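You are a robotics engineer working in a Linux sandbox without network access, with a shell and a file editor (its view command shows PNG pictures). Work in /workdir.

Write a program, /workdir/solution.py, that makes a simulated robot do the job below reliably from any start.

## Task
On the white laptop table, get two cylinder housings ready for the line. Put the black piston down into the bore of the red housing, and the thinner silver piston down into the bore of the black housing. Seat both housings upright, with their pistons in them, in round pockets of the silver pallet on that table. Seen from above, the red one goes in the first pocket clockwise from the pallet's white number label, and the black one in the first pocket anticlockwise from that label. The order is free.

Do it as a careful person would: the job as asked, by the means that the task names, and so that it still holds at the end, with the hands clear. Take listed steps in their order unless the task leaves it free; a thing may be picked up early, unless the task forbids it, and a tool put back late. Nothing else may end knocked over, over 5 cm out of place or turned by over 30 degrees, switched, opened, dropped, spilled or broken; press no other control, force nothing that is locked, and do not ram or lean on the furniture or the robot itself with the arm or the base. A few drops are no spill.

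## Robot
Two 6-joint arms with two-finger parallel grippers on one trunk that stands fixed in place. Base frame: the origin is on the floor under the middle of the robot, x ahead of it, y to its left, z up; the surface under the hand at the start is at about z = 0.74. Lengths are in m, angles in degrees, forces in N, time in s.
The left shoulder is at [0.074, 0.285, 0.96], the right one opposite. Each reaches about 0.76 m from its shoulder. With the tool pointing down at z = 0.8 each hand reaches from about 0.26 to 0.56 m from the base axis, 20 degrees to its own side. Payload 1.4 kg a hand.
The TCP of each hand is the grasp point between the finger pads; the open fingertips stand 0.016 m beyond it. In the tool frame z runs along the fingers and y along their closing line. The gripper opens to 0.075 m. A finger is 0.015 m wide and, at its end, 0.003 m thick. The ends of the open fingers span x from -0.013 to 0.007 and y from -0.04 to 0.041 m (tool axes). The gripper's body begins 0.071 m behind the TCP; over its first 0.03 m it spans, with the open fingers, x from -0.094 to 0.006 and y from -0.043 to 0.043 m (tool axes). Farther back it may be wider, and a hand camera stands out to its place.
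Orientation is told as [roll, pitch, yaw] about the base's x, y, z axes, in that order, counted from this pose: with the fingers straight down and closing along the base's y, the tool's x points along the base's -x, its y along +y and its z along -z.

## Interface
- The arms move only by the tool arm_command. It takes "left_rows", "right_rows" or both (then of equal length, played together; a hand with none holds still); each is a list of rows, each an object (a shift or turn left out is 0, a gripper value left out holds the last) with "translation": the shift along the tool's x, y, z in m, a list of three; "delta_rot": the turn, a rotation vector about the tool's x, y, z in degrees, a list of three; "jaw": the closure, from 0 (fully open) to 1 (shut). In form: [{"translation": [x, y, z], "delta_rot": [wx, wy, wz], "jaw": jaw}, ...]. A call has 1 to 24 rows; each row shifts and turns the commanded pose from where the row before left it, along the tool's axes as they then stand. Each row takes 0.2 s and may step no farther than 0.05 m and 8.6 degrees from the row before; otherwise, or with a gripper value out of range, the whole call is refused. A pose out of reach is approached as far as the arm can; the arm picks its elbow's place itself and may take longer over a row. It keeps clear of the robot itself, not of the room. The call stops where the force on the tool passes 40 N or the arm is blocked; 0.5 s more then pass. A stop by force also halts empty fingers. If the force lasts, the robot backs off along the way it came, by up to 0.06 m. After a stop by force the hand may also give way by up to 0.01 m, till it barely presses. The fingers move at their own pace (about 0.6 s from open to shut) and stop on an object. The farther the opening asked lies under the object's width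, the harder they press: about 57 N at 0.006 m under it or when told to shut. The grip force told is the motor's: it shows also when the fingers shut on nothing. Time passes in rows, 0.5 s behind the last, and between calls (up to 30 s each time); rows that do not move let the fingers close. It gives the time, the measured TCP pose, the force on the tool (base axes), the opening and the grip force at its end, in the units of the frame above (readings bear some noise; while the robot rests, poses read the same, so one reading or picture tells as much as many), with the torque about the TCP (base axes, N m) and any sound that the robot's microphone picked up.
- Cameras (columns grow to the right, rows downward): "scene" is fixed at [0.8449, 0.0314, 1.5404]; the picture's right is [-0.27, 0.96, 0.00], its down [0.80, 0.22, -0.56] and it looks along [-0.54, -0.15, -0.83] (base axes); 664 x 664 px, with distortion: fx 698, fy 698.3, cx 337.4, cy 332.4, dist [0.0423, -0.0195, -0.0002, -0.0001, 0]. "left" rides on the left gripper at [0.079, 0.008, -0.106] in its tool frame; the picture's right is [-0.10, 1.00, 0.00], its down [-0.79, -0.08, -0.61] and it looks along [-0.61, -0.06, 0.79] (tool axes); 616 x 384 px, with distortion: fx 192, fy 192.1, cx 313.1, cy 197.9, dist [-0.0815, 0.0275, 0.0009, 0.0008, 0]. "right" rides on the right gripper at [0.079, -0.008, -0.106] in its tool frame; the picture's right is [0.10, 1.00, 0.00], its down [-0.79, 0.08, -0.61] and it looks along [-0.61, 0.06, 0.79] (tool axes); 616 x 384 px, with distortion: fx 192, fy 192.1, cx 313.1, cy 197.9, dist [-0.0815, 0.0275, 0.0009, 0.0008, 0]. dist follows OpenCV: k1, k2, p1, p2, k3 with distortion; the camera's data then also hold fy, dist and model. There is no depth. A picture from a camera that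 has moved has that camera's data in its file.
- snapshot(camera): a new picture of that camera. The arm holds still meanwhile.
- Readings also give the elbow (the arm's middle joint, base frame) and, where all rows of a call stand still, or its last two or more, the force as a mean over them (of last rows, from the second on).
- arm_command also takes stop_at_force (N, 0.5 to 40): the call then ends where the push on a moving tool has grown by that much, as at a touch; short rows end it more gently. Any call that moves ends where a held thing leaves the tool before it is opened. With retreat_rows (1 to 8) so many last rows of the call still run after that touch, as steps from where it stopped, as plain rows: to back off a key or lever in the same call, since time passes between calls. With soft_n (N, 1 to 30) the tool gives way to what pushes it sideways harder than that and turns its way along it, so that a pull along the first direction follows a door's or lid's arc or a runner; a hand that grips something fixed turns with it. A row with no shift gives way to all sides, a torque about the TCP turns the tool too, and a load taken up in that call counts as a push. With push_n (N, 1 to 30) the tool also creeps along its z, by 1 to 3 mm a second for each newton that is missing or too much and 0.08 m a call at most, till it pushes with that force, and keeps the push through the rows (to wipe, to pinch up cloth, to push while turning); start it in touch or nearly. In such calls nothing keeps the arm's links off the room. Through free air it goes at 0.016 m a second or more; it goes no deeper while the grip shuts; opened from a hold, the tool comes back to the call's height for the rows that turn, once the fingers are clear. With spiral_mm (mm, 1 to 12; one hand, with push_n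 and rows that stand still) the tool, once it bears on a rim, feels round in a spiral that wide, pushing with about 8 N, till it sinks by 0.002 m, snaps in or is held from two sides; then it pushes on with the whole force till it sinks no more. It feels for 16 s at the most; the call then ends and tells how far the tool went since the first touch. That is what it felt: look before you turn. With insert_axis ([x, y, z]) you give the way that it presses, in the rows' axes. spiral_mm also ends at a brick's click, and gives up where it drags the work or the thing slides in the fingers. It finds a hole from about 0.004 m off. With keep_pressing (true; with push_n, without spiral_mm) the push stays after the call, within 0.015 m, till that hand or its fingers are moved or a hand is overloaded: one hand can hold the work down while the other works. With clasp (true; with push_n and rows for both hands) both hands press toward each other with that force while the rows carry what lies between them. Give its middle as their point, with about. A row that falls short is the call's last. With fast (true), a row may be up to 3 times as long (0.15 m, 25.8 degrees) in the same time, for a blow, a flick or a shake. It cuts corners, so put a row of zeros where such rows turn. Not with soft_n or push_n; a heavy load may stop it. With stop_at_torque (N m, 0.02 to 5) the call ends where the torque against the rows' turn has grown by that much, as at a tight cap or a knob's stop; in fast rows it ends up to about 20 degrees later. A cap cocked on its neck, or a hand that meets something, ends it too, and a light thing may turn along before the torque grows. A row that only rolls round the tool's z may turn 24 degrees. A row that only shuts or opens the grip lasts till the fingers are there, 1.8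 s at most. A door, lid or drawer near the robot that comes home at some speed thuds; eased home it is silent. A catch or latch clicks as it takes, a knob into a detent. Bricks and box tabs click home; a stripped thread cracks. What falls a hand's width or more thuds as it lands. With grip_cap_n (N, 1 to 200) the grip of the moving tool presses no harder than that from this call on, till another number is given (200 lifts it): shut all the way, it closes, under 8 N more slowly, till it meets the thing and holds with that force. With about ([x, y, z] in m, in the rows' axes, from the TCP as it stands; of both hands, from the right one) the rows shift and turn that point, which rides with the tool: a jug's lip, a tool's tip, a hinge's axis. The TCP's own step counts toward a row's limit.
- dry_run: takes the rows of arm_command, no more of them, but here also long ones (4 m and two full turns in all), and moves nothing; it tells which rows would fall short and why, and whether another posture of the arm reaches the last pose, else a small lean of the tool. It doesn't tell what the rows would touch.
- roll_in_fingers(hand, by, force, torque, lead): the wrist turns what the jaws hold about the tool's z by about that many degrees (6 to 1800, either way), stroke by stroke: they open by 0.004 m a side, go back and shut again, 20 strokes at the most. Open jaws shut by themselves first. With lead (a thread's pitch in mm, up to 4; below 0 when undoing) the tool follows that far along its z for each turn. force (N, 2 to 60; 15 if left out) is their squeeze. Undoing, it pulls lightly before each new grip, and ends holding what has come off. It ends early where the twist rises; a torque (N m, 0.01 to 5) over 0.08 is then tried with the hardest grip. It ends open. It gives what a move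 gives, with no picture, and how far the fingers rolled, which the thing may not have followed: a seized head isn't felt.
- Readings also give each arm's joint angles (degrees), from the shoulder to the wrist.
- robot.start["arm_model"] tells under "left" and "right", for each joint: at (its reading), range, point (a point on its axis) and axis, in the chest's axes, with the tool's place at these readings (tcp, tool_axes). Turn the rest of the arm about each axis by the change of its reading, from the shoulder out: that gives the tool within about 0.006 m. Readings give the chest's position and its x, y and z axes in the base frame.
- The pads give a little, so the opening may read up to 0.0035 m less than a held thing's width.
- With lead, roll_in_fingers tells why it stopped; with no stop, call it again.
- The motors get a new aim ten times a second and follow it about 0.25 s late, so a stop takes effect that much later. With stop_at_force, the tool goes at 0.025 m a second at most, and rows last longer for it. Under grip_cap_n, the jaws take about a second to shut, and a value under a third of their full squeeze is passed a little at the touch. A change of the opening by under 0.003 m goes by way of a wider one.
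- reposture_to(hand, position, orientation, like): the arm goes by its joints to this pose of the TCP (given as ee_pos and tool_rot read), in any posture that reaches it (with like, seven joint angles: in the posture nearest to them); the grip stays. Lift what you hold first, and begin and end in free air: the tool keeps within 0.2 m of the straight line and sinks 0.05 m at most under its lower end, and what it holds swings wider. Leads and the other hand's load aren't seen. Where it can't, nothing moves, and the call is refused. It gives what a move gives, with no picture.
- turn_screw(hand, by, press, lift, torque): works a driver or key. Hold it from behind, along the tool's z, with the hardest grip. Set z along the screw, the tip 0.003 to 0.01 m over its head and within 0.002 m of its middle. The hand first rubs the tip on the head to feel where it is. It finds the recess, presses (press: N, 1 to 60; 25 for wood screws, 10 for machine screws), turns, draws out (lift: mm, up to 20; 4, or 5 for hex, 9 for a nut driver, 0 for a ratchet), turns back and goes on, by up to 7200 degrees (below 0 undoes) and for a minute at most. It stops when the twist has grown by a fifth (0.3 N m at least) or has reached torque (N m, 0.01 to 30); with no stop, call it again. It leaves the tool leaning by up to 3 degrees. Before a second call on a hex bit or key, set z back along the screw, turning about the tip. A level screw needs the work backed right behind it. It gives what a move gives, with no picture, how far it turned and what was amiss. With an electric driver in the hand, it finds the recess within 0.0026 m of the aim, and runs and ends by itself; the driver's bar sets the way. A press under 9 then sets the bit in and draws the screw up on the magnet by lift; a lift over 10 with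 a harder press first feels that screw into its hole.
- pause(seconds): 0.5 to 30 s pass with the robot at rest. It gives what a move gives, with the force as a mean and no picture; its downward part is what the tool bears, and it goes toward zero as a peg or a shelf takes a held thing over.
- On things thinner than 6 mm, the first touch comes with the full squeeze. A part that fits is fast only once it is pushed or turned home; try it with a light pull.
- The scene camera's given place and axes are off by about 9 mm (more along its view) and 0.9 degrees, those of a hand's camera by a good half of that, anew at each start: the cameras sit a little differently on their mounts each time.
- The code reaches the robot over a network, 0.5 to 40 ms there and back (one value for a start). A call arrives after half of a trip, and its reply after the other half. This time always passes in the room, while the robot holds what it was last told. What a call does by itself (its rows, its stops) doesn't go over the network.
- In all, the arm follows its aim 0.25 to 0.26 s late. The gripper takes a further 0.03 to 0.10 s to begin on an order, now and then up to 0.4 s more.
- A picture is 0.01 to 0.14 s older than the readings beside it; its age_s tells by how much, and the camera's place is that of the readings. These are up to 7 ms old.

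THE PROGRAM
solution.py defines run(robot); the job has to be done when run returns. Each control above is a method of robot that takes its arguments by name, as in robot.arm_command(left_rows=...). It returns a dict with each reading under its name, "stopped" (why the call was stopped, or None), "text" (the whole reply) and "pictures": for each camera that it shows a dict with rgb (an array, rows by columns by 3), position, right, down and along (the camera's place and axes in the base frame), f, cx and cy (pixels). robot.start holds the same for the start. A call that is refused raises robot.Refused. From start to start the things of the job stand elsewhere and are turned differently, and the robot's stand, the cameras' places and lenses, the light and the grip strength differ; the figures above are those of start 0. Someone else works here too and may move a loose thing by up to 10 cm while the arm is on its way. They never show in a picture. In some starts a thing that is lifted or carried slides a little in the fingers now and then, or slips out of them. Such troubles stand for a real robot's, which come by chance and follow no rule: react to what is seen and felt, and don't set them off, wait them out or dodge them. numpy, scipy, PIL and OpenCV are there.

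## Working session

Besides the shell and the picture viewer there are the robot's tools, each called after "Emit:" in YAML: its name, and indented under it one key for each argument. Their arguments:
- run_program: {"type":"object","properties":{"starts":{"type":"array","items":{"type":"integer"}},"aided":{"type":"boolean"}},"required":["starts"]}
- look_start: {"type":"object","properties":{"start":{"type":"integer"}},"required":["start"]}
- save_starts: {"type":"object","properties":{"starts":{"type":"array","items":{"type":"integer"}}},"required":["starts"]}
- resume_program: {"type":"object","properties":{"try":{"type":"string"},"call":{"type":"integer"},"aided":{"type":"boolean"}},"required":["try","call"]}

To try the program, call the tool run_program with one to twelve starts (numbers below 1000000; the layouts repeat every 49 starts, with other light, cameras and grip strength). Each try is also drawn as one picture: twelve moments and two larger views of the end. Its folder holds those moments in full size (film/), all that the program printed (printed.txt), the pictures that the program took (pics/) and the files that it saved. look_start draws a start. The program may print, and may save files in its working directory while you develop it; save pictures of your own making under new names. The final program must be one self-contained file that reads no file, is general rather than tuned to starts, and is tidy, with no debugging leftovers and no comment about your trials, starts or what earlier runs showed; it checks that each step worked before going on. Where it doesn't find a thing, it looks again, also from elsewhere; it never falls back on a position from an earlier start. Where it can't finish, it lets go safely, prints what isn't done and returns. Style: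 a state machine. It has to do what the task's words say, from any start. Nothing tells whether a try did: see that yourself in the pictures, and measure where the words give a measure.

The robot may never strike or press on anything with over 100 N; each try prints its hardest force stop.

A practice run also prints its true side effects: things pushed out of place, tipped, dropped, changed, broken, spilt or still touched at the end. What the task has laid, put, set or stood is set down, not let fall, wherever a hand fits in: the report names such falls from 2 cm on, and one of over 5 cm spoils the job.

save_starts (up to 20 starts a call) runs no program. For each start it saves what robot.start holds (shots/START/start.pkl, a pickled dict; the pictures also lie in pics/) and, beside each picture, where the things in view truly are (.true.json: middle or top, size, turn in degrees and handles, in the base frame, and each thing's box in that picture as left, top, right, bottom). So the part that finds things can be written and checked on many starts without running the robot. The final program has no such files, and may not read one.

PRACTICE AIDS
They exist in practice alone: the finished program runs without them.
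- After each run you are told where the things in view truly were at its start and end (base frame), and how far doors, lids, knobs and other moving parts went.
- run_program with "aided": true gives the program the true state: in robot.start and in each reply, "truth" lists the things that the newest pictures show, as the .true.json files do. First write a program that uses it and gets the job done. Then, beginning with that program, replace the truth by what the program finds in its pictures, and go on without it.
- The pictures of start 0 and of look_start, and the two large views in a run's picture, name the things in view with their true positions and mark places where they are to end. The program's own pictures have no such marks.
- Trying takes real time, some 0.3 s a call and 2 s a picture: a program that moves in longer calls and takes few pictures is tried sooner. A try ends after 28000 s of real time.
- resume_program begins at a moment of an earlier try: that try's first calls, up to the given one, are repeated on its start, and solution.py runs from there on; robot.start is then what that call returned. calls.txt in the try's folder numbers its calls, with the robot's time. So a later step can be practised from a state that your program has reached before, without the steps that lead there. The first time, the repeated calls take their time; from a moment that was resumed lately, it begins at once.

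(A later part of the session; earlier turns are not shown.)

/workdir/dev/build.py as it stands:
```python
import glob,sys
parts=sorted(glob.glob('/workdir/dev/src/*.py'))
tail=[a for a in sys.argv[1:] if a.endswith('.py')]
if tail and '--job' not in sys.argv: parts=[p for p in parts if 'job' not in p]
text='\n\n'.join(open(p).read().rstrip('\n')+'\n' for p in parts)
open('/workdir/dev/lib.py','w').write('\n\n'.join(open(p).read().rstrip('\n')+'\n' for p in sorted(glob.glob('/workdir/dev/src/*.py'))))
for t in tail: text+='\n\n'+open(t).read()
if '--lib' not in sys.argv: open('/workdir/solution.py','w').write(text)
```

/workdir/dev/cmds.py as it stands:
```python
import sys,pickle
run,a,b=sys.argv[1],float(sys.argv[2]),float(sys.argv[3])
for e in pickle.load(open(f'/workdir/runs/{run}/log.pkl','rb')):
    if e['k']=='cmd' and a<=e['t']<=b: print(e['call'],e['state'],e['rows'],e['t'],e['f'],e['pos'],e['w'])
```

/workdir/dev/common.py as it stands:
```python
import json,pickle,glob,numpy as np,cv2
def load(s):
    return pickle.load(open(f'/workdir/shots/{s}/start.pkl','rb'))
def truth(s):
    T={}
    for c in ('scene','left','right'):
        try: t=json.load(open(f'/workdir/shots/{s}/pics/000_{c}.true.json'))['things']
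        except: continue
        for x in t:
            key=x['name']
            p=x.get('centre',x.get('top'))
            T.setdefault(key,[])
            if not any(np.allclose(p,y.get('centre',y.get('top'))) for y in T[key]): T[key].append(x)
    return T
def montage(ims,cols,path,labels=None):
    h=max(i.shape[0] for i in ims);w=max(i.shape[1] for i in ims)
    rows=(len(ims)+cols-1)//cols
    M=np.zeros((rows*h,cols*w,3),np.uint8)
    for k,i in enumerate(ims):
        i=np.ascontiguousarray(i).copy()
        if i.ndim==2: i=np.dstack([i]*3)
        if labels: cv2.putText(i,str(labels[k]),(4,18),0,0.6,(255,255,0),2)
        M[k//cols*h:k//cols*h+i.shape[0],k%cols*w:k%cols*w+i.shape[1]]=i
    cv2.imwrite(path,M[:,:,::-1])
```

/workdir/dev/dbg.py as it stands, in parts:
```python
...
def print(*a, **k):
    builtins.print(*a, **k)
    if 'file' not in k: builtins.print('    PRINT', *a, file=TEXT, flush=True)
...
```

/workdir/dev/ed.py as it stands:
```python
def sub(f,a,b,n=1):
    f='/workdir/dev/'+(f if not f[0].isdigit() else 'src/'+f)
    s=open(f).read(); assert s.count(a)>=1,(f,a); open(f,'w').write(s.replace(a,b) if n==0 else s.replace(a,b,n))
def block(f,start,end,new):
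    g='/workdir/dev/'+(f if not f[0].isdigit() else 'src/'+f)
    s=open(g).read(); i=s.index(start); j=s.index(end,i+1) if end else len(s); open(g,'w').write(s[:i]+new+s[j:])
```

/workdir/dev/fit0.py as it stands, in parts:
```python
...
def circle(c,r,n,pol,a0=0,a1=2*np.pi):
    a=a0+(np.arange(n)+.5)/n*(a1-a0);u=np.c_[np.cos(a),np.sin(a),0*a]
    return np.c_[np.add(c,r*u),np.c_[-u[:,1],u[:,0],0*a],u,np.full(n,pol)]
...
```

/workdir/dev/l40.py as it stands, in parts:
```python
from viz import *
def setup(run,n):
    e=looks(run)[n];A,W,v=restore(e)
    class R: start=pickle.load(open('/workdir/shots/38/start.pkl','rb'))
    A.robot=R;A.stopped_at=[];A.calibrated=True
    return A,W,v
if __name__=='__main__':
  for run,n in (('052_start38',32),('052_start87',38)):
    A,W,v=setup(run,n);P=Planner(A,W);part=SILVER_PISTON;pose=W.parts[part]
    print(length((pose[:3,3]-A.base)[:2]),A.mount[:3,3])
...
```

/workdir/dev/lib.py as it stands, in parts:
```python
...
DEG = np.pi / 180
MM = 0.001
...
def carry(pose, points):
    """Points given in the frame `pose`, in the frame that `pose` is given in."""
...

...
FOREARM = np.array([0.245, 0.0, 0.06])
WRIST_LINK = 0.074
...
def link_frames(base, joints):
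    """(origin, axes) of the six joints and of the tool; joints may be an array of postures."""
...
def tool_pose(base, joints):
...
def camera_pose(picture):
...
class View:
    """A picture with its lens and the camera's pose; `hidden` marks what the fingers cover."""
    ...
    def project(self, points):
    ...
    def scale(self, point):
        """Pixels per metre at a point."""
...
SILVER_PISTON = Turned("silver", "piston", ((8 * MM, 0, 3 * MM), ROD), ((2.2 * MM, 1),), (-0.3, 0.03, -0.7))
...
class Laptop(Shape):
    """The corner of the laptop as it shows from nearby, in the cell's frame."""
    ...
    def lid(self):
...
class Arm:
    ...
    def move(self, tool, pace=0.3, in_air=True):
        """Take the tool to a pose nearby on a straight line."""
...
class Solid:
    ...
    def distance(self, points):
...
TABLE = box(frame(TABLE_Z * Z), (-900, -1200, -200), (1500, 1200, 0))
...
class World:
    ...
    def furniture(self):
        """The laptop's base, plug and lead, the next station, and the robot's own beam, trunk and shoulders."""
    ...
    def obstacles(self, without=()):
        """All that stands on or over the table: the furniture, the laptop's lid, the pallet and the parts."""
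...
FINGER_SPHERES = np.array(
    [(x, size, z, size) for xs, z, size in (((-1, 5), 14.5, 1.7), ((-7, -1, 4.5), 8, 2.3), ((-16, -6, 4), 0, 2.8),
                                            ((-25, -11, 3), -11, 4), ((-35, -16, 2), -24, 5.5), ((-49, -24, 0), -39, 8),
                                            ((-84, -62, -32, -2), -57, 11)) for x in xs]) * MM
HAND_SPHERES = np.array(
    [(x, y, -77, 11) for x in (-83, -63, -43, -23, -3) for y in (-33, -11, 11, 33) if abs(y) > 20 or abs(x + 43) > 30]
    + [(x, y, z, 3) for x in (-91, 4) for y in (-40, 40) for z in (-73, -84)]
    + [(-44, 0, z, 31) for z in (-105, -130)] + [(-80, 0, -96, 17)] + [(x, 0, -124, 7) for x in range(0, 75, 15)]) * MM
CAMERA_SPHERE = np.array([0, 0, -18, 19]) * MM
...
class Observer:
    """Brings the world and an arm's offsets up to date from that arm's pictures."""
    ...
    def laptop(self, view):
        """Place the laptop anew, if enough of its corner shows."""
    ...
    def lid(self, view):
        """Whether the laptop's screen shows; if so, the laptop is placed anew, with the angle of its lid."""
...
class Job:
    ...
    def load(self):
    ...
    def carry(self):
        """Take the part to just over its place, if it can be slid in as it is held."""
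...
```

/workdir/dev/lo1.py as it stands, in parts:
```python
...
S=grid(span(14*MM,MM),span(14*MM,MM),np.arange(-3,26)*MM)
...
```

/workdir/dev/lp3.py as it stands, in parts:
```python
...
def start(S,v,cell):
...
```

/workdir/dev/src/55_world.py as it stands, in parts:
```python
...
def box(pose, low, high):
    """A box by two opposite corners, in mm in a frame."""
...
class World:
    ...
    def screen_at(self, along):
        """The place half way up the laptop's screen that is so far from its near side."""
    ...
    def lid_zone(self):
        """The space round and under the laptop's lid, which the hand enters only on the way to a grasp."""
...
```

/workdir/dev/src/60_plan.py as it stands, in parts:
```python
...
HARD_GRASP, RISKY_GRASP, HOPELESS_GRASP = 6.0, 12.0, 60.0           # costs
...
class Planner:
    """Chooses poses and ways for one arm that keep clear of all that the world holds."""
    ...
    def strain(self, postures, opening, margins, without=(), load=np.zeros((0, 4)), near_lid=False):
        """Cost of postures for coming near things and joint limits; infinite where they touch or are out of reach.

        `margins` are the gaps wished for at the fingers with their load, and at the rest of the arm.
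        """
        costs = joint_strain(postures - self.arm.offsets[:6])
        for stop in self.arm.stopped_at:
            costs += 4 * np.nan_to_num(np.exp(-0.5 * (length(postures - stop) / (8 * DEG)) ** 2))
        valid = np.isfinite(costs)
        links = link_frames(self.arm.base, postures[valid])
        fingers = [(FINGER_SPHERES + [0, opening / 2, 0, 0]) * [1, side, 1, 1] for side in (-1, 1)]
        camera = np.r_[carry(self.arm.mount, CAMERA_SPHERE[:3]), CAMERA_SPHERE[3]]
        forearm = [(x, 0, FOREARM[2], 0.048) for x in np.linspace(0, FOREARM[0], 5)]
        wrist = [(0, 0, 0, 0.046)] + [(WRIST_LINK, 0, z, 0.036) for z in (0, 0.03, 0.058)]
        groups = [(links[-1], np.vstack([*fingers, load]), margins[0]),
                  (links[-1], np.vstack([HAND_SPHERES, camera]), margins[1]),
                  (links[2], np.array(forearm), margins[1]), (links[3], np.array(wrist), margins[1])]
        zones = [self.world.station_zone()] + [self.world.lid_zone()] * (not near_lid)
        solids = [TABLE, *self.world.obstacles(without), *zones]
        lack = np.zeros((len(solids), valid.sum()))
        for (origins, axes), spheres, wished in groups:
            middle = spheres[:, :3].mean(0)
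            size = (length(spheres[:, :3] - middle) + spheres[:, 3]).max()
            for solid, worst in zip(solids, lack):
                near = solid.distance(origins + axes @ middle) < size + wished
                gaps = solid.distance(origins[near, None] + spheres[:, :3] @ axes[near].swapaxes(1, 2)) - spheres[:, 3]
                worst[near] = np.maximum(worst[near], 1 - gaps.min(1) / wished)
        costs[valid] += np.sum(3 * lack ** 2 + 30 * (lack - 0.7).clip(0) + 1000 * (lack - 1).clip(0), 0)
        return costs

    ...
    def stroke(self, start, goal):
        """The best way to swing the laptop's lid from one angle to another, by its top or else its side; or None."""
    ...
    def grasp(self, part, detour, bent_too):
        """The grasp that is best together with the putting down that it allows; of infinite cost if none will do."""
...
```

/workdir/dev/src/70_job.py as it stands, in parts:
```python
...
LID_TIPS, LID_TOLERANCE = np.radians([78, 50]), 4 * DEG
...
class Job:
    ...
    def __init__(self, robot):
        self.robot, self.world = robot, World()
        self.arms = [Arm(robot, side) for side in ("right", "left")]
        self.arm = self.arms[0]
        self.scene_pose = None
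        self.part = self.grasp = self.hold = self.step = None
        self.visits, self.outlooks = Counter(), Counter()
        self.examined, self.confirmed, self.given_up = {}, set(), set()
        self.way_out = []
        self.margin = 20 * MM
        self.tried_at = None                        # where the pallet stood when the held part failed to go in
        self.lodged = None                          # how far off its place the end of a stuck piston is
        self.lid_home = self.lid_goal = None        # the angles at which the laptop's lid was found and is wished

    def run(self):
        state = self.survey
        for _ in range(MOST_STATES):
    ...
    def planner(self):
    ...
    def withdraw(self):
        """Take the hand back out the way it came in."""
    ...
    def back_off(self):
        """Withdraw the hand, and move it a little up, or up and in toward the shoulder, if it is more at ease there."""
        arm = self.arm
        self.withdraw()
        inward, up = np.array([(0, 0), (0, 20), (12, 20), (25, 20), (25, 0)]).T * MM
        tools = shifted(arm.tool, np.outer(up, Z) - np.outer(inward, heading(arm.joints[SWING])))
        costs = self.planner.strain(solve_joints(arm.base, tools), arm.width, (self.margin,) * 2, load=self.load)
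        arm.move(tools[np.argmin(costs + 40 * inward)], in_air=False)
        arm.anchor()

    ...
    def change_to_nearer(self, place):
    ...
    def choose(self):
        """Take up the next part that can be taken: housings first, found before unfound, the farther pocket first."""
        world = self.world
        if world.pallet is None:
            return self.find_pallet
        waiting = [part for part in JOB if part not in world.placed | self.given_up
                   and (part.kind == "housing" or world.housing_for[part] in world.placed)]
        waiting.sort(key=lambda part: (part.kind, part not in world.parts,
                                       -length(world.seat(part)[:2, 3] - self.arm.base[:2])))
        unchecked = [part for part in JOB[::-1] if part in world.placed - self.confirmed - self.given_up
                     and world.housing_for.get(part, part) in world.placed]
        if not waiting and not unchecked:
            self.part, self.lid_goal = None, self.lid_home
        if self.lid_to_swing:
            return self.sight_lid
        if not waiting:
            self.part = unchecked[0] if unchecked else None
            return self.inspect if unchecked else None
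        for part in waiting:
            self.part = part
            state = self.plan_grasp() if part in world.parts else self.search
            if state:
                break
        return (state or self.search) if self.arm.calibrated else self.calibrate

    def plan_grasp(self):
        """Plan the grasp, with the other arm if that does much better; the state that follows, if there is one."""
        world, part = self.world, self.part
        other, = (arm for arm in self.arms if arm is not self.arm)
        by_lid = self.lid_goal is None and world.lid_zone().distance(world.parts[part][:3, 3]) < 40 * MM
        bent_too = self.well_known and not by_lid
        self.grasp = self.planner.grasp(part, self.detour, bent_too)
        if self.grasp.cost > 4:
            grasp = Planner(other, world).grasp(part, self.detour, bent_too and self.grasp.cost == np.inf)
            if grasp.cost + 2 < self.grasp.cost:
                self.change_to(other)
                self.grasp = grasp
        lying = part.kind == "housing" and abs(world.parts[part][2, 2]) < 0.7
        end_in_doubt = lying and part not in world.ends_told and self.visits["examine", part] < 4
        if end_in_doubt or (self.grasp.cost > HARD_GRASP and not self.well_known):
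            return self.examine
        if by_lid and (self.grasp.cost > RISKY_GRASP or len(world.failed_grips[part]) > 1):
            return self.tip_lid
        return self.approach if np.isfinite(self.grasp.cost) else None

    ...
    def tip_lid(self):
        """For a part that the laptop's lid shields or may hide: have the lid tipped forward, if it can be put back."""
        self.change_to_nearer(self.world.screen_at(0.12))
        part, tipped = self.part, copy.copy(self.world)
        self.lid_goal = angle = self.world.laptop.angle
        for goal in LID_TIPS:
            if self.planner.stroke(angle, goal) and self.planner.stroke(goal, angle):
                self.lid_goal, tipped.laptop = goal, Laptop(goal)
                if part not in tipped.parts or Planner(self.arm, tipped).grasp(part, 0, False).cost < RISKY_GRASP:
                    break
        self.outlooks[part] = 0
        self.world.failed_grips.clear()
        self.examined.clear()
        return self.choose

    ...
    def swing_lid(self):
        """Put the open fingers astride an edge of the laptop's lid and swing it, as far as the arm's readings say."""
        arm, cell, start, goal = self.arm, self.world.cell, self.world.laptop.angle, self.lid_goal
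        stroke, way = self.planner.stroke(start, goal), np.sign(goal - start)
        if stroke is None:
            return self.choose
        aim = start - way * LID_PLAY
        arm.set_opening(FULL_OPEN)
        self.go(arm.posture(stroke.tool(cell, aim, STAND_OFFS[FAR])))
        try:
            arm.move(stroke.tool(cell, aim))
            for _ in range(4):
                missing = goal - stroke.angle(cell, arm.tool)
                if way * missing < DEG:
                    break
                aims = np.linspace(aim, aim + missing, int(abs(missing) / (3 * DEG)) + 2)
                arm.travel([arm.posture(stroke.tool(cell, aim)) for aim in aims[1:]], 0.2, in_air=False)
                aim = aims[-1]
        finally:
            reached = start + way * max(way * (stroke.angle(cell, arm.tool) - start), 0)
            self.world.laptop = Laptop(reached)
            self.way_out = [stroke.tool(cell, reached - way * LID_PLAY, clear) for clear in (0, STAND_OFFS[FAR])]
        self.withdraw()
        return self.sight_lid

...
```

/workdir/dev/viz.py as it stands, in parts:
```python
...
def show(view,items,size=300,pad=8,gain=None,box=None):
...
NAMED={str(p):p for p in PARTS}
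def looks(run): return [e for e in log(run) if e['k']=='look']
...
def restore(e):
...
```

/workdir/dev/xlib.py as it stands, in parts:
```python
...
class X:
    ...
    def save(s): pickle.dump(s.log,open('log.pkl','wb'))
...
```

```bash
cd /workdir/dev && grep -nE "look|lid True|correct" /workdir/runs/053_start43/log.txt | tail -8 | cut -c1-200; grep -nE -B3 -A14 "skew 19" /workdir/runs/053_start38/log.txt /workdir/runs/053_start136/log.txt | cut -d: -f2- | cut -c1-190; cat src/55_world.py
```

```text
266:    look 35 right
267:    correct sup 0.70 ev 102 dev [-1.2  0.1 -0.2] offs [  0.7  -0.4   1.   -1.1   0.4  -2.2 -12.1   3.5]
275:    look 36 right
276:    correct sup 0.85 ev 87 dev [19.9 -4.7 -4.7] offs [ 2.3 -0.9  3.  -2.6  1.1 -0.   3.2 -5.3]
277:    lid True 80.5 cell moved [-4.2  2.5 -1. ] [('laptop lid', 80.0, [0.331, -0.521, 0.891], None)]
284:    look 37 right
285:    correct sup 0.63 ev 70 dev [-11.3  -4.9   4.4] offs [ 1.2 -1.1  2.3 -2.2  0.7 -1.1 -3.7 -0.7]
286:    lid True 124.8 cell moved [4.9 0.5 0.1] [('laptop lid', 119.9, [0.387, -0.581, 0.875], None)]
/workdir/runs/053_start38/log.txt-203-    laptop moved [0. 0. 0.]
/workdir/runs/053_start38/log.txt-204- 200.6 c116 choose silver piston l w74.8 q[-1. 53. 62. 17. 13. 14.] cpu40
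/workdir/runs/053_start38/log.txt-205- 200.6 c116 approach silver piston l w74.8 q[-1. 53. 62. 17. 13. 14.] cpu51
206:    grasp cost 12.0 lean 55 skew 19 far [-86.4   8.3  79.1] at [789.7 245.8 740. ] tilt 0
/workdir/runs/053_start38/log.txt-207-    short by 11 [-0.1 -0.8 -0.2 -0.2 -0.1  0.3]
/workdir/runs/053_start38/log.txt-208-    look 31 left
/workdir/runs/053_start38/log.txt-209-      fit silver piston x1 merit 1.04 sup 0.55 seen 1.00 ev 34 z 740.2 tilt 0.9
/workdir/runs/053_start38/log.txt-210-      fit silver piston x1 merit 1.04 sup 0.55 seen 1.00 ev 34 z 740.2 tilt 0.9
/workdir/runs/053_start38/log.txt-211-      fit silver piston x48 merit 1.04 sup 0.56 seen 1.00 ev 35 z 740.0 tilt 5.3
/workdir/runs/053_start38/log.txt-212-    correct sup 0.55 ev 34 dev [-3.8  6.2 -0.1] offs [ 1.5 -0.1  0.9  3.3  1.3  1.  11.9 -7.5]
/workdir/runs/053_start38/log.txt-213-    part True moved [ 0.3 -0.2  0. ] tilt 0
/workdir/runs/053_start38/log.txt-214-      fit silver housing x1 merit 1.14 sup 0.60 seen 1.00 ev 55 z 740.5 tilt 0.8
/workdir/runs/053_start38/log.txt-215-    look 32 left
/workdir/runs/053_start38/log.txt-216-      fit silver piston x1 merit 0.94 sup 0.46 seen 0.97 ev 24 z 739.0 tilt 0.8
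/workdir/runs/053_start38/log.txt-217-    correct sup 0.46 ev 24 dev [-1.9  4.5  1.1] offs [ 1.8 -0.1  0.8  3.4  1.5  1.2 10.9 -8.6]
/workdir/runs/053_start38/log.txt-218-    part True moved [ 0.2 -0.1  0. ] tilt 0
 something holds the arm back
/workdir/runs/053_start38/log.txt-220- 222.5 c124 recover silver piston l w24.4 q[-4. 84. 29.  3. 10. 29.] cpu51
--
/workdir/runs/053_start136/log.txt-249-    laptop moved [0. 0. 0.]
/workdir/runs/053_start136/log.txt-250- 245.1 c149 choose silver piston l w74.9 q[-0. 53. 64. 16. 13. 15.] cpu45
/workdir/runs/053_start136/log.txt-251- 245.1 c149 approach silver piston l w74.9 q[-0. 53. 64. 16. 13. 15.] cpu54
252:    grasp cost 12.1 lean 57 skew 19 far [-75.5  19.6  76.7] at [779.4 214.7 740. ] tilt 0
/workdir/runs/053_start136/log.txt-253-    short by 11 [-0.  -0.9  0.3 -0.8  0.2  0.4]
/workdir/runs/053_start136/log.txt-254-    look 36 left
/workdir/runs/053_start136/log.txt-255-      fit silver piston x1 merit 1.09 sup 0.63 seen 1.00 ev 40 z 740.3 tilt 1.7
/workdir/runs/053_start136/log.txt-256-      fit silver piston x1 merit 1.09 sup 0.63 seen 1.00 ev 40 z 740.3 tilt 1.7
/workdir/runs/053_start136/log.txt-257-      fit silver piston x48 merit 1.09 sup 0.63 seen 1.00 ev 40 z 740.7 tilt 4.2
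/workdir/runs/053_start136/log.txt-258-    correct sup 0.63 ev 40 dev [-0.9  5.7 -0.1] offs [ -0.3   0.2   0.2   3.5   0.5  -0.8   2.4 -16.9]
/workdir/runs/053_start136/log.txt-259-    part True moved [ 0.  -0.1  0. ] tilt 0
/workdir/runs/053_start136/log.txt-260-      fit silver housing x1 merit 1.09 sup 0.57 seen 1.00 ev 51 z 739.4 tilt 0.5
/workdir/runs/053_start136/log.txt-261-    look 37 left
/workdir/runs/053_start136/log.txt-262-      fit silver piston x1 merit 0.94 sup 0.63 seen 0.51 ev 22 z 740.0 tilt 1.2
/workdir/runs/053_start136/log.txt-263-    correct sup 0.63 ev 22 dev [1.5 1.4 1.6] offs [ -0.4   0.2   0.1   3.4   0.5  -0.9   3.3 -15.8]
/workdir/runs/053_start136/log.txt-264-    part True moved [-0.2  0.1  0. ] tilt 0
/workdir/runs/053_start136/log.txt-265-    short by 22 [ 0.   0.7  1.3  0.6  0.3 -0.2]
/workdir/runs/053_start136/log.txt-266-    look 38 left
# ---------------------------------------------------------------- what stands where

@dataclass
class Solid:
    """A box, or a cylinder about its z axis: the pose of its middle and its half sizes."""
    pose: np.ndarray
    half: np.ndarray
    is_round: bool = False

    def distance(self, points):
        local = np.abs((points - self.pose[:3, 3]) @ self.pose[:3, :3])
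        beyond = [local[..., axis] - self.half[axis] for axis in range(3)]
        if self.is_round:
            beyond[:2] = [np.hypot(local[..., 0], local[..., 1]) - self.half[0]]
        return np.sqrt(sum(gap.clip(0) ** 2 for gap in beyond)) + np.maximum.reduce(beyond).clip(None, 0)

    def blocks(self, starts, ends):
        """Whether the straight ways between these points pass through it; a cylinder counts as a box."""
        start, step = (starts - self.pose[:3, 3]) @ self.pose[:3, :3], (ends - starts) @ self.pose[:3, :3] + 1e-12
        near, far = np.sort([(-self.half - start) / step, (self.half - start) / step], 0)
        return np.maximum(near.max(-1), 0) < np.minimum(far.min(-1), 1)


def box(pose, low, high):
    """A box by two opposite corners, in mm in a frame."""
    low, high = np.array(low) * MM, np.array(high) * MM
    return Solid(pose @ frame((low + high) / 2), (high - low) / 2)


TABLE = box(frame(TABLE_Z * Z), (-900, -1200, -200), (1500, 1200, 0))
HOUSING_TOP_Z = Pallet.top_z - Pallet.pocket_depth + RED_HOUSING.height
FLOORS = (TABLE_Z, Pallet.top_z, HOUSING_TOP_Z, TABLE_Z + Cell.laptop_height)


class World:
    """The poses of the cell, the pallet and the parts, as far as they are known."""
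    pocket_sides = {RED_HOUSING: -1, BLACK_HOUSING: 1}      # clockwise and anticlockwise from the label
    housing_for = {BLACK_PISTON: RED_HOUSING, SILVER_PISTON: BLACK_HOUSING}

    def __init__(self):
        self.cell = self.pallet = None
        self.trunk = frame()                        # the robot's base frame; the scene camera sets the world's
        self.laptop = Laptop()
        self.parts = {}
        self.handled, self.placed = set(), set()
        self.ends_told = set()                      # housings of which it has been seen which end is open
        self.failed_grips = defaultdict(list)       # of each part, the tool's axes
        self.false_finds = defaultdict(list)        # of each part, places where it proved not to be

    def seat(self, part):
        """The pose in which a part is to end."""
        if part.kind == "housing":
            return self.pallet @ frame([*Pallet.pocket * [1, self.pocket_sides[part]], -Pallet.pocket_depth])
        housing = self.housing_for[part]
        return (self.parts[housing] if housing in self.placed else self.seat(housing)) @ frame(BORE_FLOOR * Z)

    def over_pallet(self, place):
        return self.pallet is not None and np.all(np.abs(carry(inverse(self.pallet), place)[:2]) < Pallet.half_size)

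    def on_pallet(self):
        return {part: pose for part, pose in self.parts.items() if self.over_pallet(part.middle(pose))}

    def move_pallet(self, pose):
        """Take a new pose of the pallet; what stands on it goes with it."""
        pose = levelled(pose, Pallet.top_z)
        for part, before in self.on_pallet().items():
            self.parts[part] = pose @ inverse(self.pallet) @ before
        self.pallet = pose

    def floor_at(self, place):
        """Height of what a part would stand on at a place; None off the table."""
        if self.over_pallet(place):
            seated = self.placed.intersection(self.pocket_sides)
            taken = any(length((self.seat(housing)[:3, 3] - place)[:2]) < housing.radius for housing in seated)
            return HOUSING_TOP_Z if taken else Pallet.top_z
        spot = tuple(map(float, carry(inverse(self.cell), place)[:2]))
        for area, height in ((Cell.laptop, Cell.laptop_height), (Cell.table, 0)):
            if cv2.pointPolygonTest(np.float32(area), spot, False) > 0:
                return TABLE_Z + height
        return None

    def furniture(self):
        """The laptop's base, plug and lead, the next station, and the robot's own beam, trunk and shoulders."""
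        solids = [box(self.cell, (-370, -12, 0), (0, 250, 24)),
                  box(self.cell, (0, 152, 0), (36, 168, 30)),
                  box(self.cell, (445, -500, -200), (1200, 290, 85)),
                  box(self.trunk, (-60, -425, 825), (190, 425, 895)),
                  box(self.trunk, (-60, -60, 825), (60, 60, 1400))]
        for y in (-0.3, 0.3):
            solids.append(Solid(self.trunk @ frame([0.06, y, 0.985]), np.array([0.07, 0.07, 0.095]), True))
        for start, end in zip(Cell.lead, Cell.lead[1:]):
            stretch = self.cell @ frame([*start, 0], turn(bearing(end - start) * Z))
            solids.append(box(stretch, (0, -4, 0), (length(end - start) / MM, 4, 15 if start[0] < 0.1 else 10)))
        return solids

    def screen_at(self, along):
        """The place half way up the laptop's screen that is so far from its near side."""
        return carry(self.cell @ self.laptop.lid, [-along, 0.11, 0])

    def lid_zone(self):
        """The space round and under the laptop's lid, which the hand enters only on the way to a grasp."""
        overhangs = self.laptop.angle > 100 * DEG
        return box(self.cell @ self.laptop.lid, (-370, -4, -14), (12, 262, 200 if overhangs else 14))

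    def station_zone(self):
        """The space over the next station: its fittings stand in the arm's way there, but hide little."""
        return box(self.cell, (520, -500, 0), (1200, 290, 250))

    def obstacles(self, without=()):
        """All that stands on or over the table: the furniture, the laptop's lid, the pallet and the parts."""
        solids = self.furniture()
        if Screen not in without:
            solids.append(box(self.cell @ self.laptop.lid, (-370, -4, -4), (0, 250, 7)))
        if self.pallet is not None:
            solids.append(box(self.pallet, (*-Pallet.half_size / MM, -41), (*Pallet.half_size / MM, 0)))
        for part, pose in self.parts.items():
            if part not in without:
                half = np.array([part.radius, part.radius, 0.5 * part.height])
                solids.append(Solid(pose @ frame(half[2] * Z), half, True))
        return solids


def ball(place, size):
    return place + size * np.r_[np.eye(3), -np.eye(3)]


def screened(solids, eyes, place, size=10 * MM):
    """For each eye, the share of a ball round a place that those solids hide which are not at the place itself."""
    others = [solid for solid in solids if solid.distance(place) > 3 * MM]
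    return np.any([solid.blocks(ball(place, size), eyes[..., None, :]) for solid in others], 0).mean(-1)
```

```bash
cd /workdir/dev && grep -n -A48 "^class Laptop" src/30_shapes.py; grep -n -A22 "^class Screen" src/30_shapes.py
```

```text
220:class Laptop(Shape):
221-    """The corner of the laptop as it shows from nearby, in the cell's frame."""
222-    angle: float = 125 * DEG                            # by which the lid is open
223-    faint = 10.0
224-    hinge = 29 * MM * Z
225-    lid_faces = np.array([-5, 7]) * MM
226-
227-    @property
228-    def lid(self):
229-        return frame(self.hinge, turns(X, self.angle))
230-
231-    def outline(self, eye):
232-        beside, _, behind = carry(inverse(self.lid), eye)
233-        lid = [line((0, 0.01, z), (0, 0.2, z), 40, out * Z if beside > 0 else X, 1)
234-               for z, out in zip(self.lid_faces, (-1, 1)) if (beside > 0) != ((behind - z) * out > 0)]
235-        if behind < -0.01:
236-            lid.append(Screen.edges[(Screen.edges[:, 0] > -0.12) & (Screen.edges[:, 1] < 0.2)])
237-        rear, z = Cell.laptop[0, 1], MM if beside > 0 else Cell.laptop_height
238-        base = [line((0, rear + 4 * MM, z), (0, 0.13, z), 30, -Z if beside > 0 else X, 1)]
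239-        if beside > 0.02 and eye[1] > 0:
240-            base.append(line((0, rear, 3 * MM), (0, rear, 21 * MM), 8, -Y, 1))
241-        return np.vstack([placed_outline(self.lid, edges) for edges in lid] + base)
242-
243-
244-class Pallet(Shape):
245-    """The pallet's top face; its x axis points at the number label."""
246-    top_z = 0.781
247-    half_size = np.array([62, 88.5]) * MM
248-    pocket = np.array([34, 55.5]) * MM
249-    pocket_depth = 4 * MM
250-    edges = np.vstack(
251-        [ring(20.6 * MM, 0.25 * MM, 48, 1, (sx * 34 * MM, sy * 55.5 * MM)) for sx in (-1, 1) for sy in (-1, 1)]
252-        + [ring(4.1 * MM, 0, 12, 1, (sx * 11 * MM, sy * 72.5 * MM)) for sx in (-1, 1) for sy in (-1, 1)]
253-        + [ring(2.6 * MM, 0, 12, 1),
254-           polygon(np.array([[41, -23.2], [56.6, -23.2], [56.6, 27.2], [41, 27.2]]) * MM, 2 * MM, -1),
255-           polygon(np.array([[57.2, -71.3], [57.2, 71.3], [46.2, 82.3], [-46.2, 82.3], [-57.2, 71.3],
256-                             [-57.2, -71.3], [-46.2, -82.3], [46.2, -82.3]]) * MM, 4 * MM, 0)])
257-
258-    @classmethod
259-    def outline(cls, eye):
260-        return cls.edges
261-
262-
263-@dataclass
264-class Fingers(Shape):
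265-    """The two fingers at a given opening, in the tool frame."""
266-    width: float
267-    faint = 8.0
268-    # One finger, with y counted outward from its pad: three corners of its back, three of its pad.
208:class Screen(Shape):
209-    """The white part of the laptop's screen, in the frame of the lid: y runs up the lid, z out of its back."""
210-    faint = 10.0
211-    edges = placed_outline(frame(-3 * MM * Z),
212-                           polygon(np.array([[-355, 20], [-15, 20], [-15, 208], [-355, 208]]) * MM, 5 * MM, -1))
213-
214-    @classmethod
215-    def outline(cls, eye):
216-        return cls.edges
217-
218-
219-@dataclass
220-class Laptop(Shape):
221-    """The corner of the laptop as it shows from nearby, in the cell's frame."""
222-    angle: float = 125 * DEG                            # by which the lid is open
223-    faint = 10.0
224-    hinge = 29 * MM * Z
225-    lid_faces = np.array([-5, 7]) * MM
226-
227-    @property
228-    def lid(self):
229-        return frame(self.hinge, turns(X, self.angle))
230-
```

```bash
cd /workdir/dev && python build.py --lib && cat > l43.py <<'E'
from viz import *
from PIL import Image
import glob,os
ims=[]
L=looks('053_start43')
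for n in (36,37):
    e=L[n];A,W,v=restore(e);Observer(A,W).lid(v)
    print(W.laptop.angle/DEG,[ (t['name'],t.get('now')) for t in e['truth'] if 'lid' in t['name']])
    ims.append(show(v,[(Screen,W.cell@W.laptop.lid)],size=700,box=(308,192,308)))
Image.fromarray(np.hstack(ims)[120:580]).save('/tmp/a.png')
E
python l43.py; grep -h "    lid True" /workdir/runs/0[345]*/log.txt | sed -E "s/.*lid True ([0-9.]+).*'laptop lid', ([0-9.]+).*/\1 \2/" | grep -v lid | awk '{d=$1-$2; if (d>2||d<-2) print; n++} END{print n}'
```

```text
80.50439456371156 [('laptop lid', 80.0)]
124.7998416432552 [('laptop lid', 119.9)]
74.5 79.6
84.1 82.0
124.8 119.9
207
```

View /tmp/a.png

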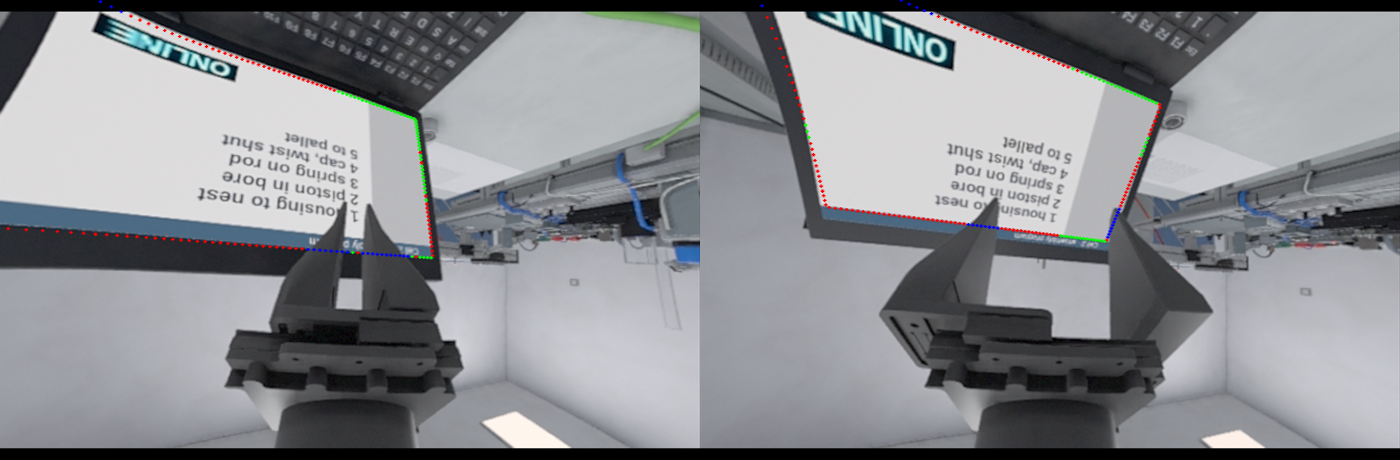

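```bash
cd /workdir/dev && cat > l44.py <<'E'
from viz import *
from PIL import Image
ims=[]
for s in (0,3,7,11):
    try: st=pickle.load(open(f'/workdir/shots/{s}/start.pkl','rb'))
    except Exception as e: print(e); continue
    v=View(st['pictures']['scene'],camera_pose(st['pictures']['scene']))
    for side in ('left','right'):
        C=camera_pose(st['pictures'][side]);c=carry(C,CAMERA_SPHERE[:3]);uv=v.project(c[None])[0];sc=v.scale(c)
        h=60;z=400/(2*h);lo=uv-h
        im=cv2.warpAffine(v.rgb,np.float32([[z,0,-lo[0]*z],[0,z,-lo[1]*z]]),(400,400),flags=cv2.INTER_CUBIC).clip(0,255)
        im=(255*(im/255)**.6).astype(np.uint8)
        cv2.circle(im,(200,200),int(sc*CAMERA_SPHERE[3]*z),(255,0,0),1)
        ims.append(im)
Image.fromarray(np.vstack([np.hstack(ims[:4]),np.hstack(ims[4:8])])).save('/tmp/a.png')
E
python l44.py
```

```text
(no output)
```

View /tmp/a.png

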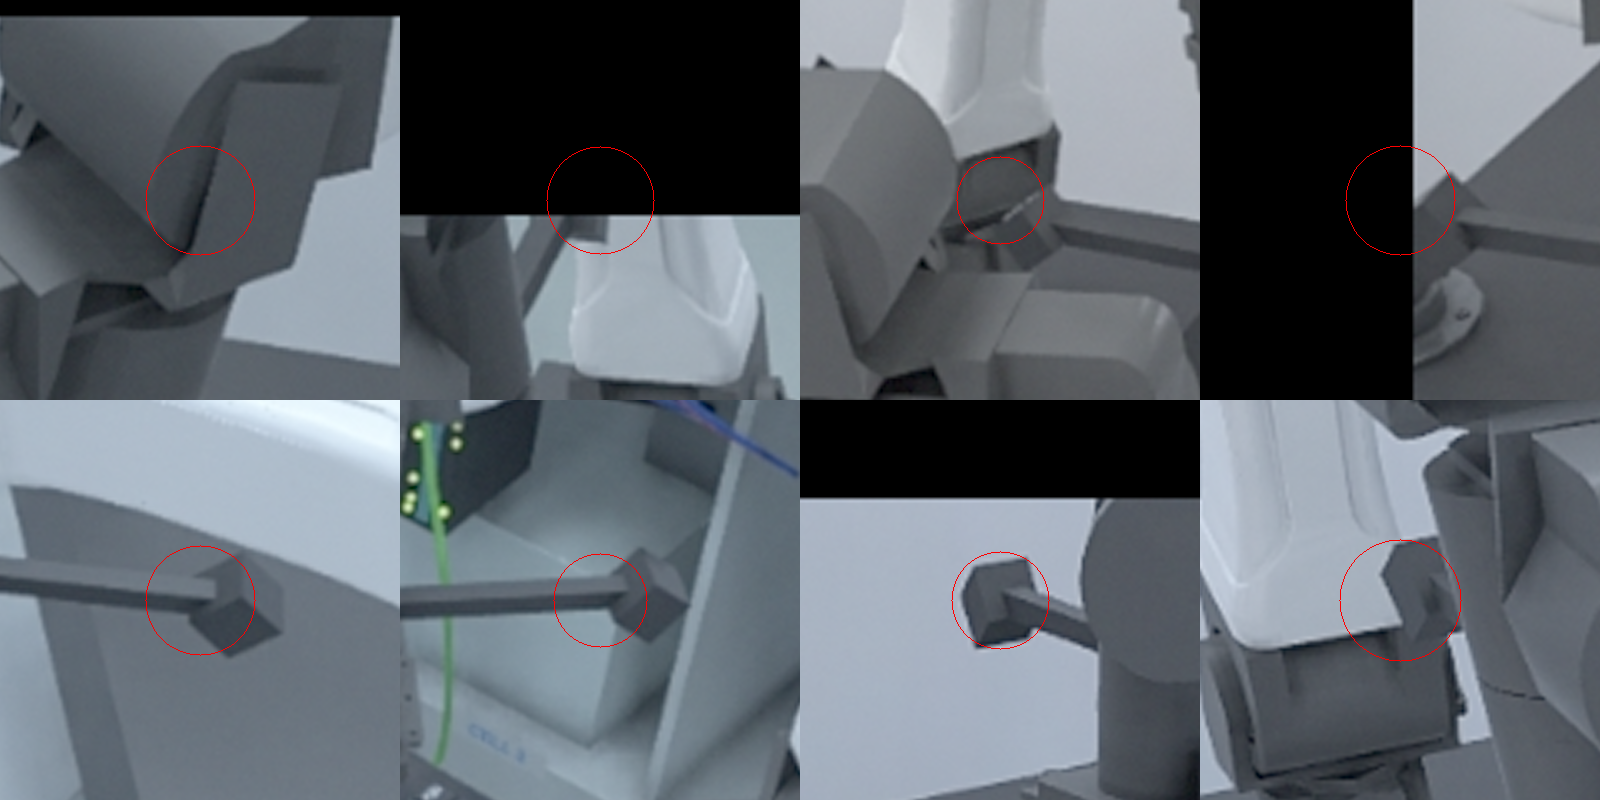

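```bash
cd /workdir/dev && cat > l45.py <<'E'
from l40 import *
def gaps(A,W,q,opening=.024):
    links=link_frames(A.base,q[None])
    fingers=np.vstack([(FINGER_SPHERES+[0,opening/2,0,0])*[1,s,1,1] for s in (-1,1)])
    camera=np.r_[carry(A.mount,CAMERA_SPHERE[:3]),CAMERA_SPHERE[3]][None]
    forearm=np.array([(x,0,FOREARM[2],0.048) for x in np.linspace(0,FOREARM[0],9)])
    wrist=np.array([(0,0,0,0.046)]+[(WRIST_LINK,0,z,0.036) for z in (0,0.03,0.058)])
    f=W.furniture();S={'table':TABLE,'base':f[0],'plug':f[1],'lid':W.obstacles()[len(f)]}
    for p,s in zip([p for p in W.parts],W.obstacles()[len(f)+2:]): S[str(p)]=s
    S.pop('silver piston',None);out=[]
    for nm,(o,ax),sp in (('fing',links[-1],fingers),('hand',links[-1],HAND_SPHERES),('cam',links[-1],camera),('fore',links[2],forearm),('wrist',links[3],wrist)):
        P=o[0]+sp[:,:3]@ax[0].T
        for k,s in S.items(): out.append(((s.distance(P)-sp[:,3]).min()/MM,nm,k))
    c=carry(tool_pose(A.base,q),camera[0,:3])
    return ' '.join(f'{a}/{b} {g:.0f}' for g,a,b in sorted(out)[:4])+f' | cam rel spare {(c-W.parts[NAMED["silver housing"]][:3,3])/MM}'
for run,ns in (('053_start136',(37,38)),('052_start136',(39,40)),('053_start38',(32,)),('053_start234',(44,45,50,51))):
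    for n in ns:
        A,W,v=setup(run,n);print(run,n,gaps(A,W,A.joints),'tip',(carry(A.tool,[0,0,.011])-carry(W.parts[SILVER_PISTON],SILVER_PISTON.grip_point))/MM)
A,W,v=setup('053_start38',32);q=np.radians([-4,84,29,3,10,29])+A.offsets[:6];print(gaps(A,W,q),(carry(tool_pose(A.base,q),[0,0,.011])-carry(W.parts[SILVER_PISTON],SILVER_PISTON.grip_point))/MM)
E
python l45.py; python cmds.py 053_start38 212 225; python cmds.py 053_start136 255 272
```

```text
053_start136 37 fing/lid 18 hand/lid 21 fing/base 22 cam/table 29 | cam rel spare [-77.09  40.89  47.85] tip [-17.84   3.38  26.8 ]
053_start136 38 hand/lid 17 fing/lid 18 cam/table 21 cam/silver housing 27 | cam rel spare [-51.69  36.54  40.08] tip [ 8.21 -0.42 22.74]
052_start136 39 fing/lid 22 hand/lid 23 fing/base 24 cam/table 34 | cam rel spare [-67.77  54.72  53.28] tip [-17.45   3.5   32.  ]
052_start136 40 cam/table 12 hand/lid 13 fing/lid 14 fing/base 15 | cam rel spare [-48.3   50.55  30.6 ] tip [ 2.94  0.46 10.09]
053_start38 32 fing/lid 18 hand/lid 20 fing/base 22 cam/table 30 | cam rel spare [-82.26  23.8   48.76] tip [-16.67   1.19  28.32]
053_start234 44 fing/silver housing 17 hand/silver housing 23 fing/lid 23 hand/lid 23 | cam rel spare [-100.87  -67.62   47.83] tip [-8.42 20.12 21.37]
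053_start234 45 hand/lid 6 hand/silver housing 6 fing/silver housing 6 fing/lid 9 | cam rel spare [-91.42 -82.24  31.22] tip [1.06 8.46 5.9 ]
053_start234 50 fing/lid 19 fing/silver housing 20 cam/table 26 hand/silver housing 27 | cam rel spare [-111.55  -68.35   44.55] tip [-13.22  18.46  23.83]
053_start234 51 hand/silver housing 10 fing/silver housing 11 hand/lid 11 cam/table 11 | cam rel spare [-93.62 -77.01  30.36] tip [ 4.14 11.8  11.39]
hand/lid 16 fing/lid 18 cam/table 20 cam/silver housing 22 | cam rel spare [-54.38  20.82  38.55] [11.61 -0.95 23.36]
117 approach 1 212.4 [9.6, -0.1, 0.9] [0.6855, 0.2663, 0.8758] 0.0748
118 approach 1 214.9 [1.8, -0.3, 0.3] [0.6844, 0.2668, 0.8745] 0.0245
119 approach 7 216.9 [5.0, -0.6, -0.4] [0.6875, 0.2541, 0.8525] 0.0245
121 approach 2 218.2 [-0.3, 0.1, -1.7] [0.6917, 0.2499, 0.8607] 0.0245
122 approach 13 221.3 [-12.6, 1.6, 1.5] [0.7624, 0.2438, 0.8114] 0.0245
124 approach 3 222.5 [-13.6, 2.4, 4.3] [0.7894, 0.2397, 0.8103] 0.0244
126 recover 1 224.0 [2.2, 0.4, -2.2] [0.7872, 0.2419, 0.8089] 0.0245
127 recover 1 224.7 [-3.2, 0.9, 0.1] [0.7872, 0.2417, 0.8086] 0.0245
150 approach 1 255.4 [-4.3, -0.5, -0.6] [0.6835, 0.2692, 0.8663] 0.0749
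151 approach 1 258.6 [-3.2, -0.9, -0.4] [0.6839, 0.269, 0.8663] 0.0239
152 approach 8 260.7 [1.3, -0.4, -0.8] [0.7, 0.2652, 0.8496] 0.0239
154 approach 3 262.2 [7.1, -0.5, -1.7] [0.7051, 0.2578, 0.8648] 0.0239
155 approach 2 263.1 [-4.0, -0.8, 1.1] [0.7037, 0.2601, 0.8613] 0.0239
156 approach 12 266.1 [-16.9, 0.5, 3.3] [0.7616, 0.2456, 0.8096] 0.0239
158 approach 3 267.2 [-16.4, 1.0, 5.0] [0.7858, 0.2411, 0.8044] 0.024
160 approach 3 268.4 [-16.0, 1.5, 4.3] [0.7806, 0.2419, 0.781] 0.024
161 approach 2 269.4 [14.6, 1.5, -2.3] [0.7785, 0.2423, 0.7753] 0.0239
162 approach 1 270.1 [-6.8, 2.4, 0.0] [0.7772, 0.2424, 0.7752] 0.024
163 grip 1 270.8 [13.9, -0.9, -1.3] [0.7769, 0.2431, 0.7728] 0.024
```

```bash
cd /workdir/dev && cat > /tmp/e.py <<'E'
from ed import *
sub('55_world.py','''    def lid_zone(self):
        """The space round and under the laptop's lid, which the hand enters only on the way to a grasp."""
        overhangs = self.laptop.angle > 100 * DEG
        return box(self.cell @ self.laptop.lid, (-370, -4, -14), (12, 262, 200 if overhangs else 14))
''','''    def lid_zone(self, laptop):
        """The space round and under a laptop's lid, which the hand enters only on the way to a grasp."""
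        overhangs = laptop.angle > 100 * DEG
        return box(self.cell @ laptop.lid, (-370, -4, -14), (12, 262, 200 if overhangs else 14))
''')
sub('60_plan.py','[self.world.lid_zone()]','[self.world.lid_zone(self.world.laptop)]')
sub('70_job.py','''        by_lid = self.lid_goal is None and world.lid_zone().distance(world.parts[part][:3, 3]) < 40 * MM
''','''        by_lid = part not in self.tipped_for and world.lid_zone(Laptop()).distance(world.parts[part][:3, 3]) < 40 * MM
''')
sub('70_job.py','''        self.lid_home = self.lid_goal = None        # the angles at which the laptop's lid was found and is wished
''','''        self.lid_home = self.lid_goal = None        # the angles at which the laptop's lid was found and is wished
        self.lid_swung = False                      # since it was last looked at
        self.tipped_for = set()                     # parts for whose grasp the lid's angle has been chosen
''')
sub('70_job.py','''        if self.lid_to_swing:
            return self.sight_lid
''','''        if self.lid_swung or self.lid_to_swing:
            return self.sight_lid
''')
block('70_job.py','''        part, tipped = self.part, copy.copy(self.world)
''','''        self.outlooks[part] = 0
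        self.world.failed_grips.clear()''','''        part, tipped = self.part, copy.copy(self.world)
        self.lid_goal = home = self.lid_home or self.world.laptop.angle
        for goal in LID_TIPS:
            if self.planner.stroke(home, goal) and self.planner.stroke(goal, home):
                self.lid_goal, tipped.laptop = goal, Laptop(goal)
                if not self.well_known or Planner(self.arm, tipped).grasp(part, 0, False).cost < RISKY_GRASP:
                    break
        if self.well_known:
            self.tipped_for.add(part)
''')
sub('70_job.py','''        self.change_to_nearer(self.world.screen_at(0.12))
        for along, lean in''','''        self.change_to_nearer(self.world.screen_at(0.12))
        self.lid_swung = False
        for along, lean in''')
sub('70_job.py','''            self.world.laptop = Laptop(reached)
''','''            self.world.laptop, self.lid_swung = Laptop(reached), True
''')
sub('70_job.py','''        self.withdraw()
        return self.sight_lid
''','''        arm.move(self.way_out.pop(0), 0.4, in_air=False)
        self.withdraw()
        return self.sight_lid
''')
E
PYTHONPATH=.:$PYTHONPATH python /tmp/e.py; grep -n -A64 "def tip_lid" src/70_job.py; grep -n "lid_zone" src/*.py
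```

```text
531:    def tip_lid(self):
532-        """For a part that the laptop's lid shields or may hide: have the lid tipped forward, if it can be put back."""
533-        self.change_to_nearer(self.world.screen_at(0.12))
534-        part, tipped = self.part, copy.copy(self.world)
535-        self.lid_goal = home = self.lid_home or self.world.laptop.angle
536-        for goal in LID_TIPS:
537-            if self.planner.stroke(home, goal) and self.planner.stroke(goal, home):
538-                self.lid_goal, tipped.laptop = goal, Laptop(goal)
539-                if not self.well_known or Planner(self.arm, tipped).grasp(part, 0, False).cost < RISKY_GRASP:
540-                    break
541-        if self.well_known:
542-            self.tipped_for.add(part)
543-        self.outlooks[part] = 0
544-        self.world.failed_grips.clear()
545-        self.examined.clear()
546-        return self.choose
547-
548-    def sight_lid(self):
549-        """Look at the laptop's screen, to learn whether the lid stands as is wished."""
550-        self.change_to_nearer(self.world.screen_at(0.12))
551-        self.lid_swung = False
552-        for along, lean in ((0.12, 50), (0.06, 40), (0.18, 45)):
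553-            self.go_to_see(self.world.screen_at(along), 0.26, lean * DEG)
554-            if self.observer.lid(self.arm.look()):
555-                self.lid_home = self.lid_home or self.world.laptop.angle
556-                break
557-        return self.swing_lid if self.lid_home and self.lid_to_swing else self.choose
558-
559-    def swing_lid(self):
560-        """Put the open fingers astride an edge of the laptop's lid and swing it, as far as the arm's readings say."""
561-        arm, cell, start, goal = self.arm, self.world.cell, self.world.laptop.angle, self.lid_goal
562-        stroke, way = self.planner.stroke(start, goal), np.sign(goal - start)
563-        if stroke is None:
564-            return self.choose
565-        aim = start - way * LID_PLAY
566-        arm.set_opening(FULL_OPEN)
567-        self.go(arm.posture(stroke.tool(cell, aim, STAND_OFFS[FAR])))
568-        try:
569-            arm.move(stroke.tool(cell, aim))
570-            for _ in range(4):
571-                missing = goal - stroke.angle(cell, arm.tool)
572-                if way * missing < DEG:
573-                    break
574-                aims = np.linspace(aim, aim + missing, int(abs(missing) / (3 * DEG)) + 2)
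575-                arm.travel([arm.posture(stroke.tool(cell, aim)) for aim in aims[1:]], 0.2, in_air=False)
576-                aim = aims[-1]
577-        finally:
578-            reached = start + way * max(way * (stroke.angle(cell, arm.tool) - start), 0)
579-            self.world.laptop, self.lid_swung = Laptop(reached), True
580-            self.way_out = [stroke.tool(cell, reached - way * LID_PLAY, clear) for clear in (0, STAND_OFFS[FAR])]
581-        arm.move(self.way_out.pop(0), 0.4, in_air=False)
582-        self.withdraw()
583-        return self.sight_lid
584-
585-    def recover(self):
586-        """After a move that ended early: see whether the part is still held, draw back and keep farther off things."""
587-        arm, part = self.arm, self.part
588-        if self.world.cell is None:
589-            return self.survey
590-        with contextlib.suppress(Interrupted):
591-            arm.anchor()
592-        if self.hold is not None and not self.has_part():
593-            print(f"the {part} has slipped out")
594-            place = part.middle(arm.tool @ self.hold)
595-            if length((place - self.world.seat(part)[:3, 3])[:2]) < 20 * MM:
src/55_world.py:100:    def lid_zone(self, laptop):
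src/60_plan.py:152:        zones = [self.world.station_zone()] + [self.world.lid_zone(self.world.laptop)] * (not near_lid)
src/70_job.py:250:        by_lid = part not in self.tipped_for and world.lid_zone(Laptop()).distance(world.parts[part][:3, 3]) < 40 * MM
```

```bash
cd /workdir/dev && cat > /tmp/e.py <<'E'
from ed import *
sub('70_job.py','''                if not self.well_known or Planner(self.arm, tipped)''','''                if part not in self.examined or Planner(self.arm, tipped)''')
sub('70_job.py','''        if self.well_known:
            self.tipped_for.add(part)
''','''        if part in self.examined:
            self.tipped_for.add(part)
''')
E
PYTHONPATH=.:$PYTHONPATH python /tmp/e.py && python build.py && python lint.py | cut -c1-80 && cp ../solution.py bak/solution_clean_054.py && cp -r src bak/src_054
```

```text
undefined set()
unused ['__str__']
attrs {'arm_command', 'astype', 'items', 'norm', 'swapaxes', 'as_matrix', 'clip'
lines 2485 long 0
```

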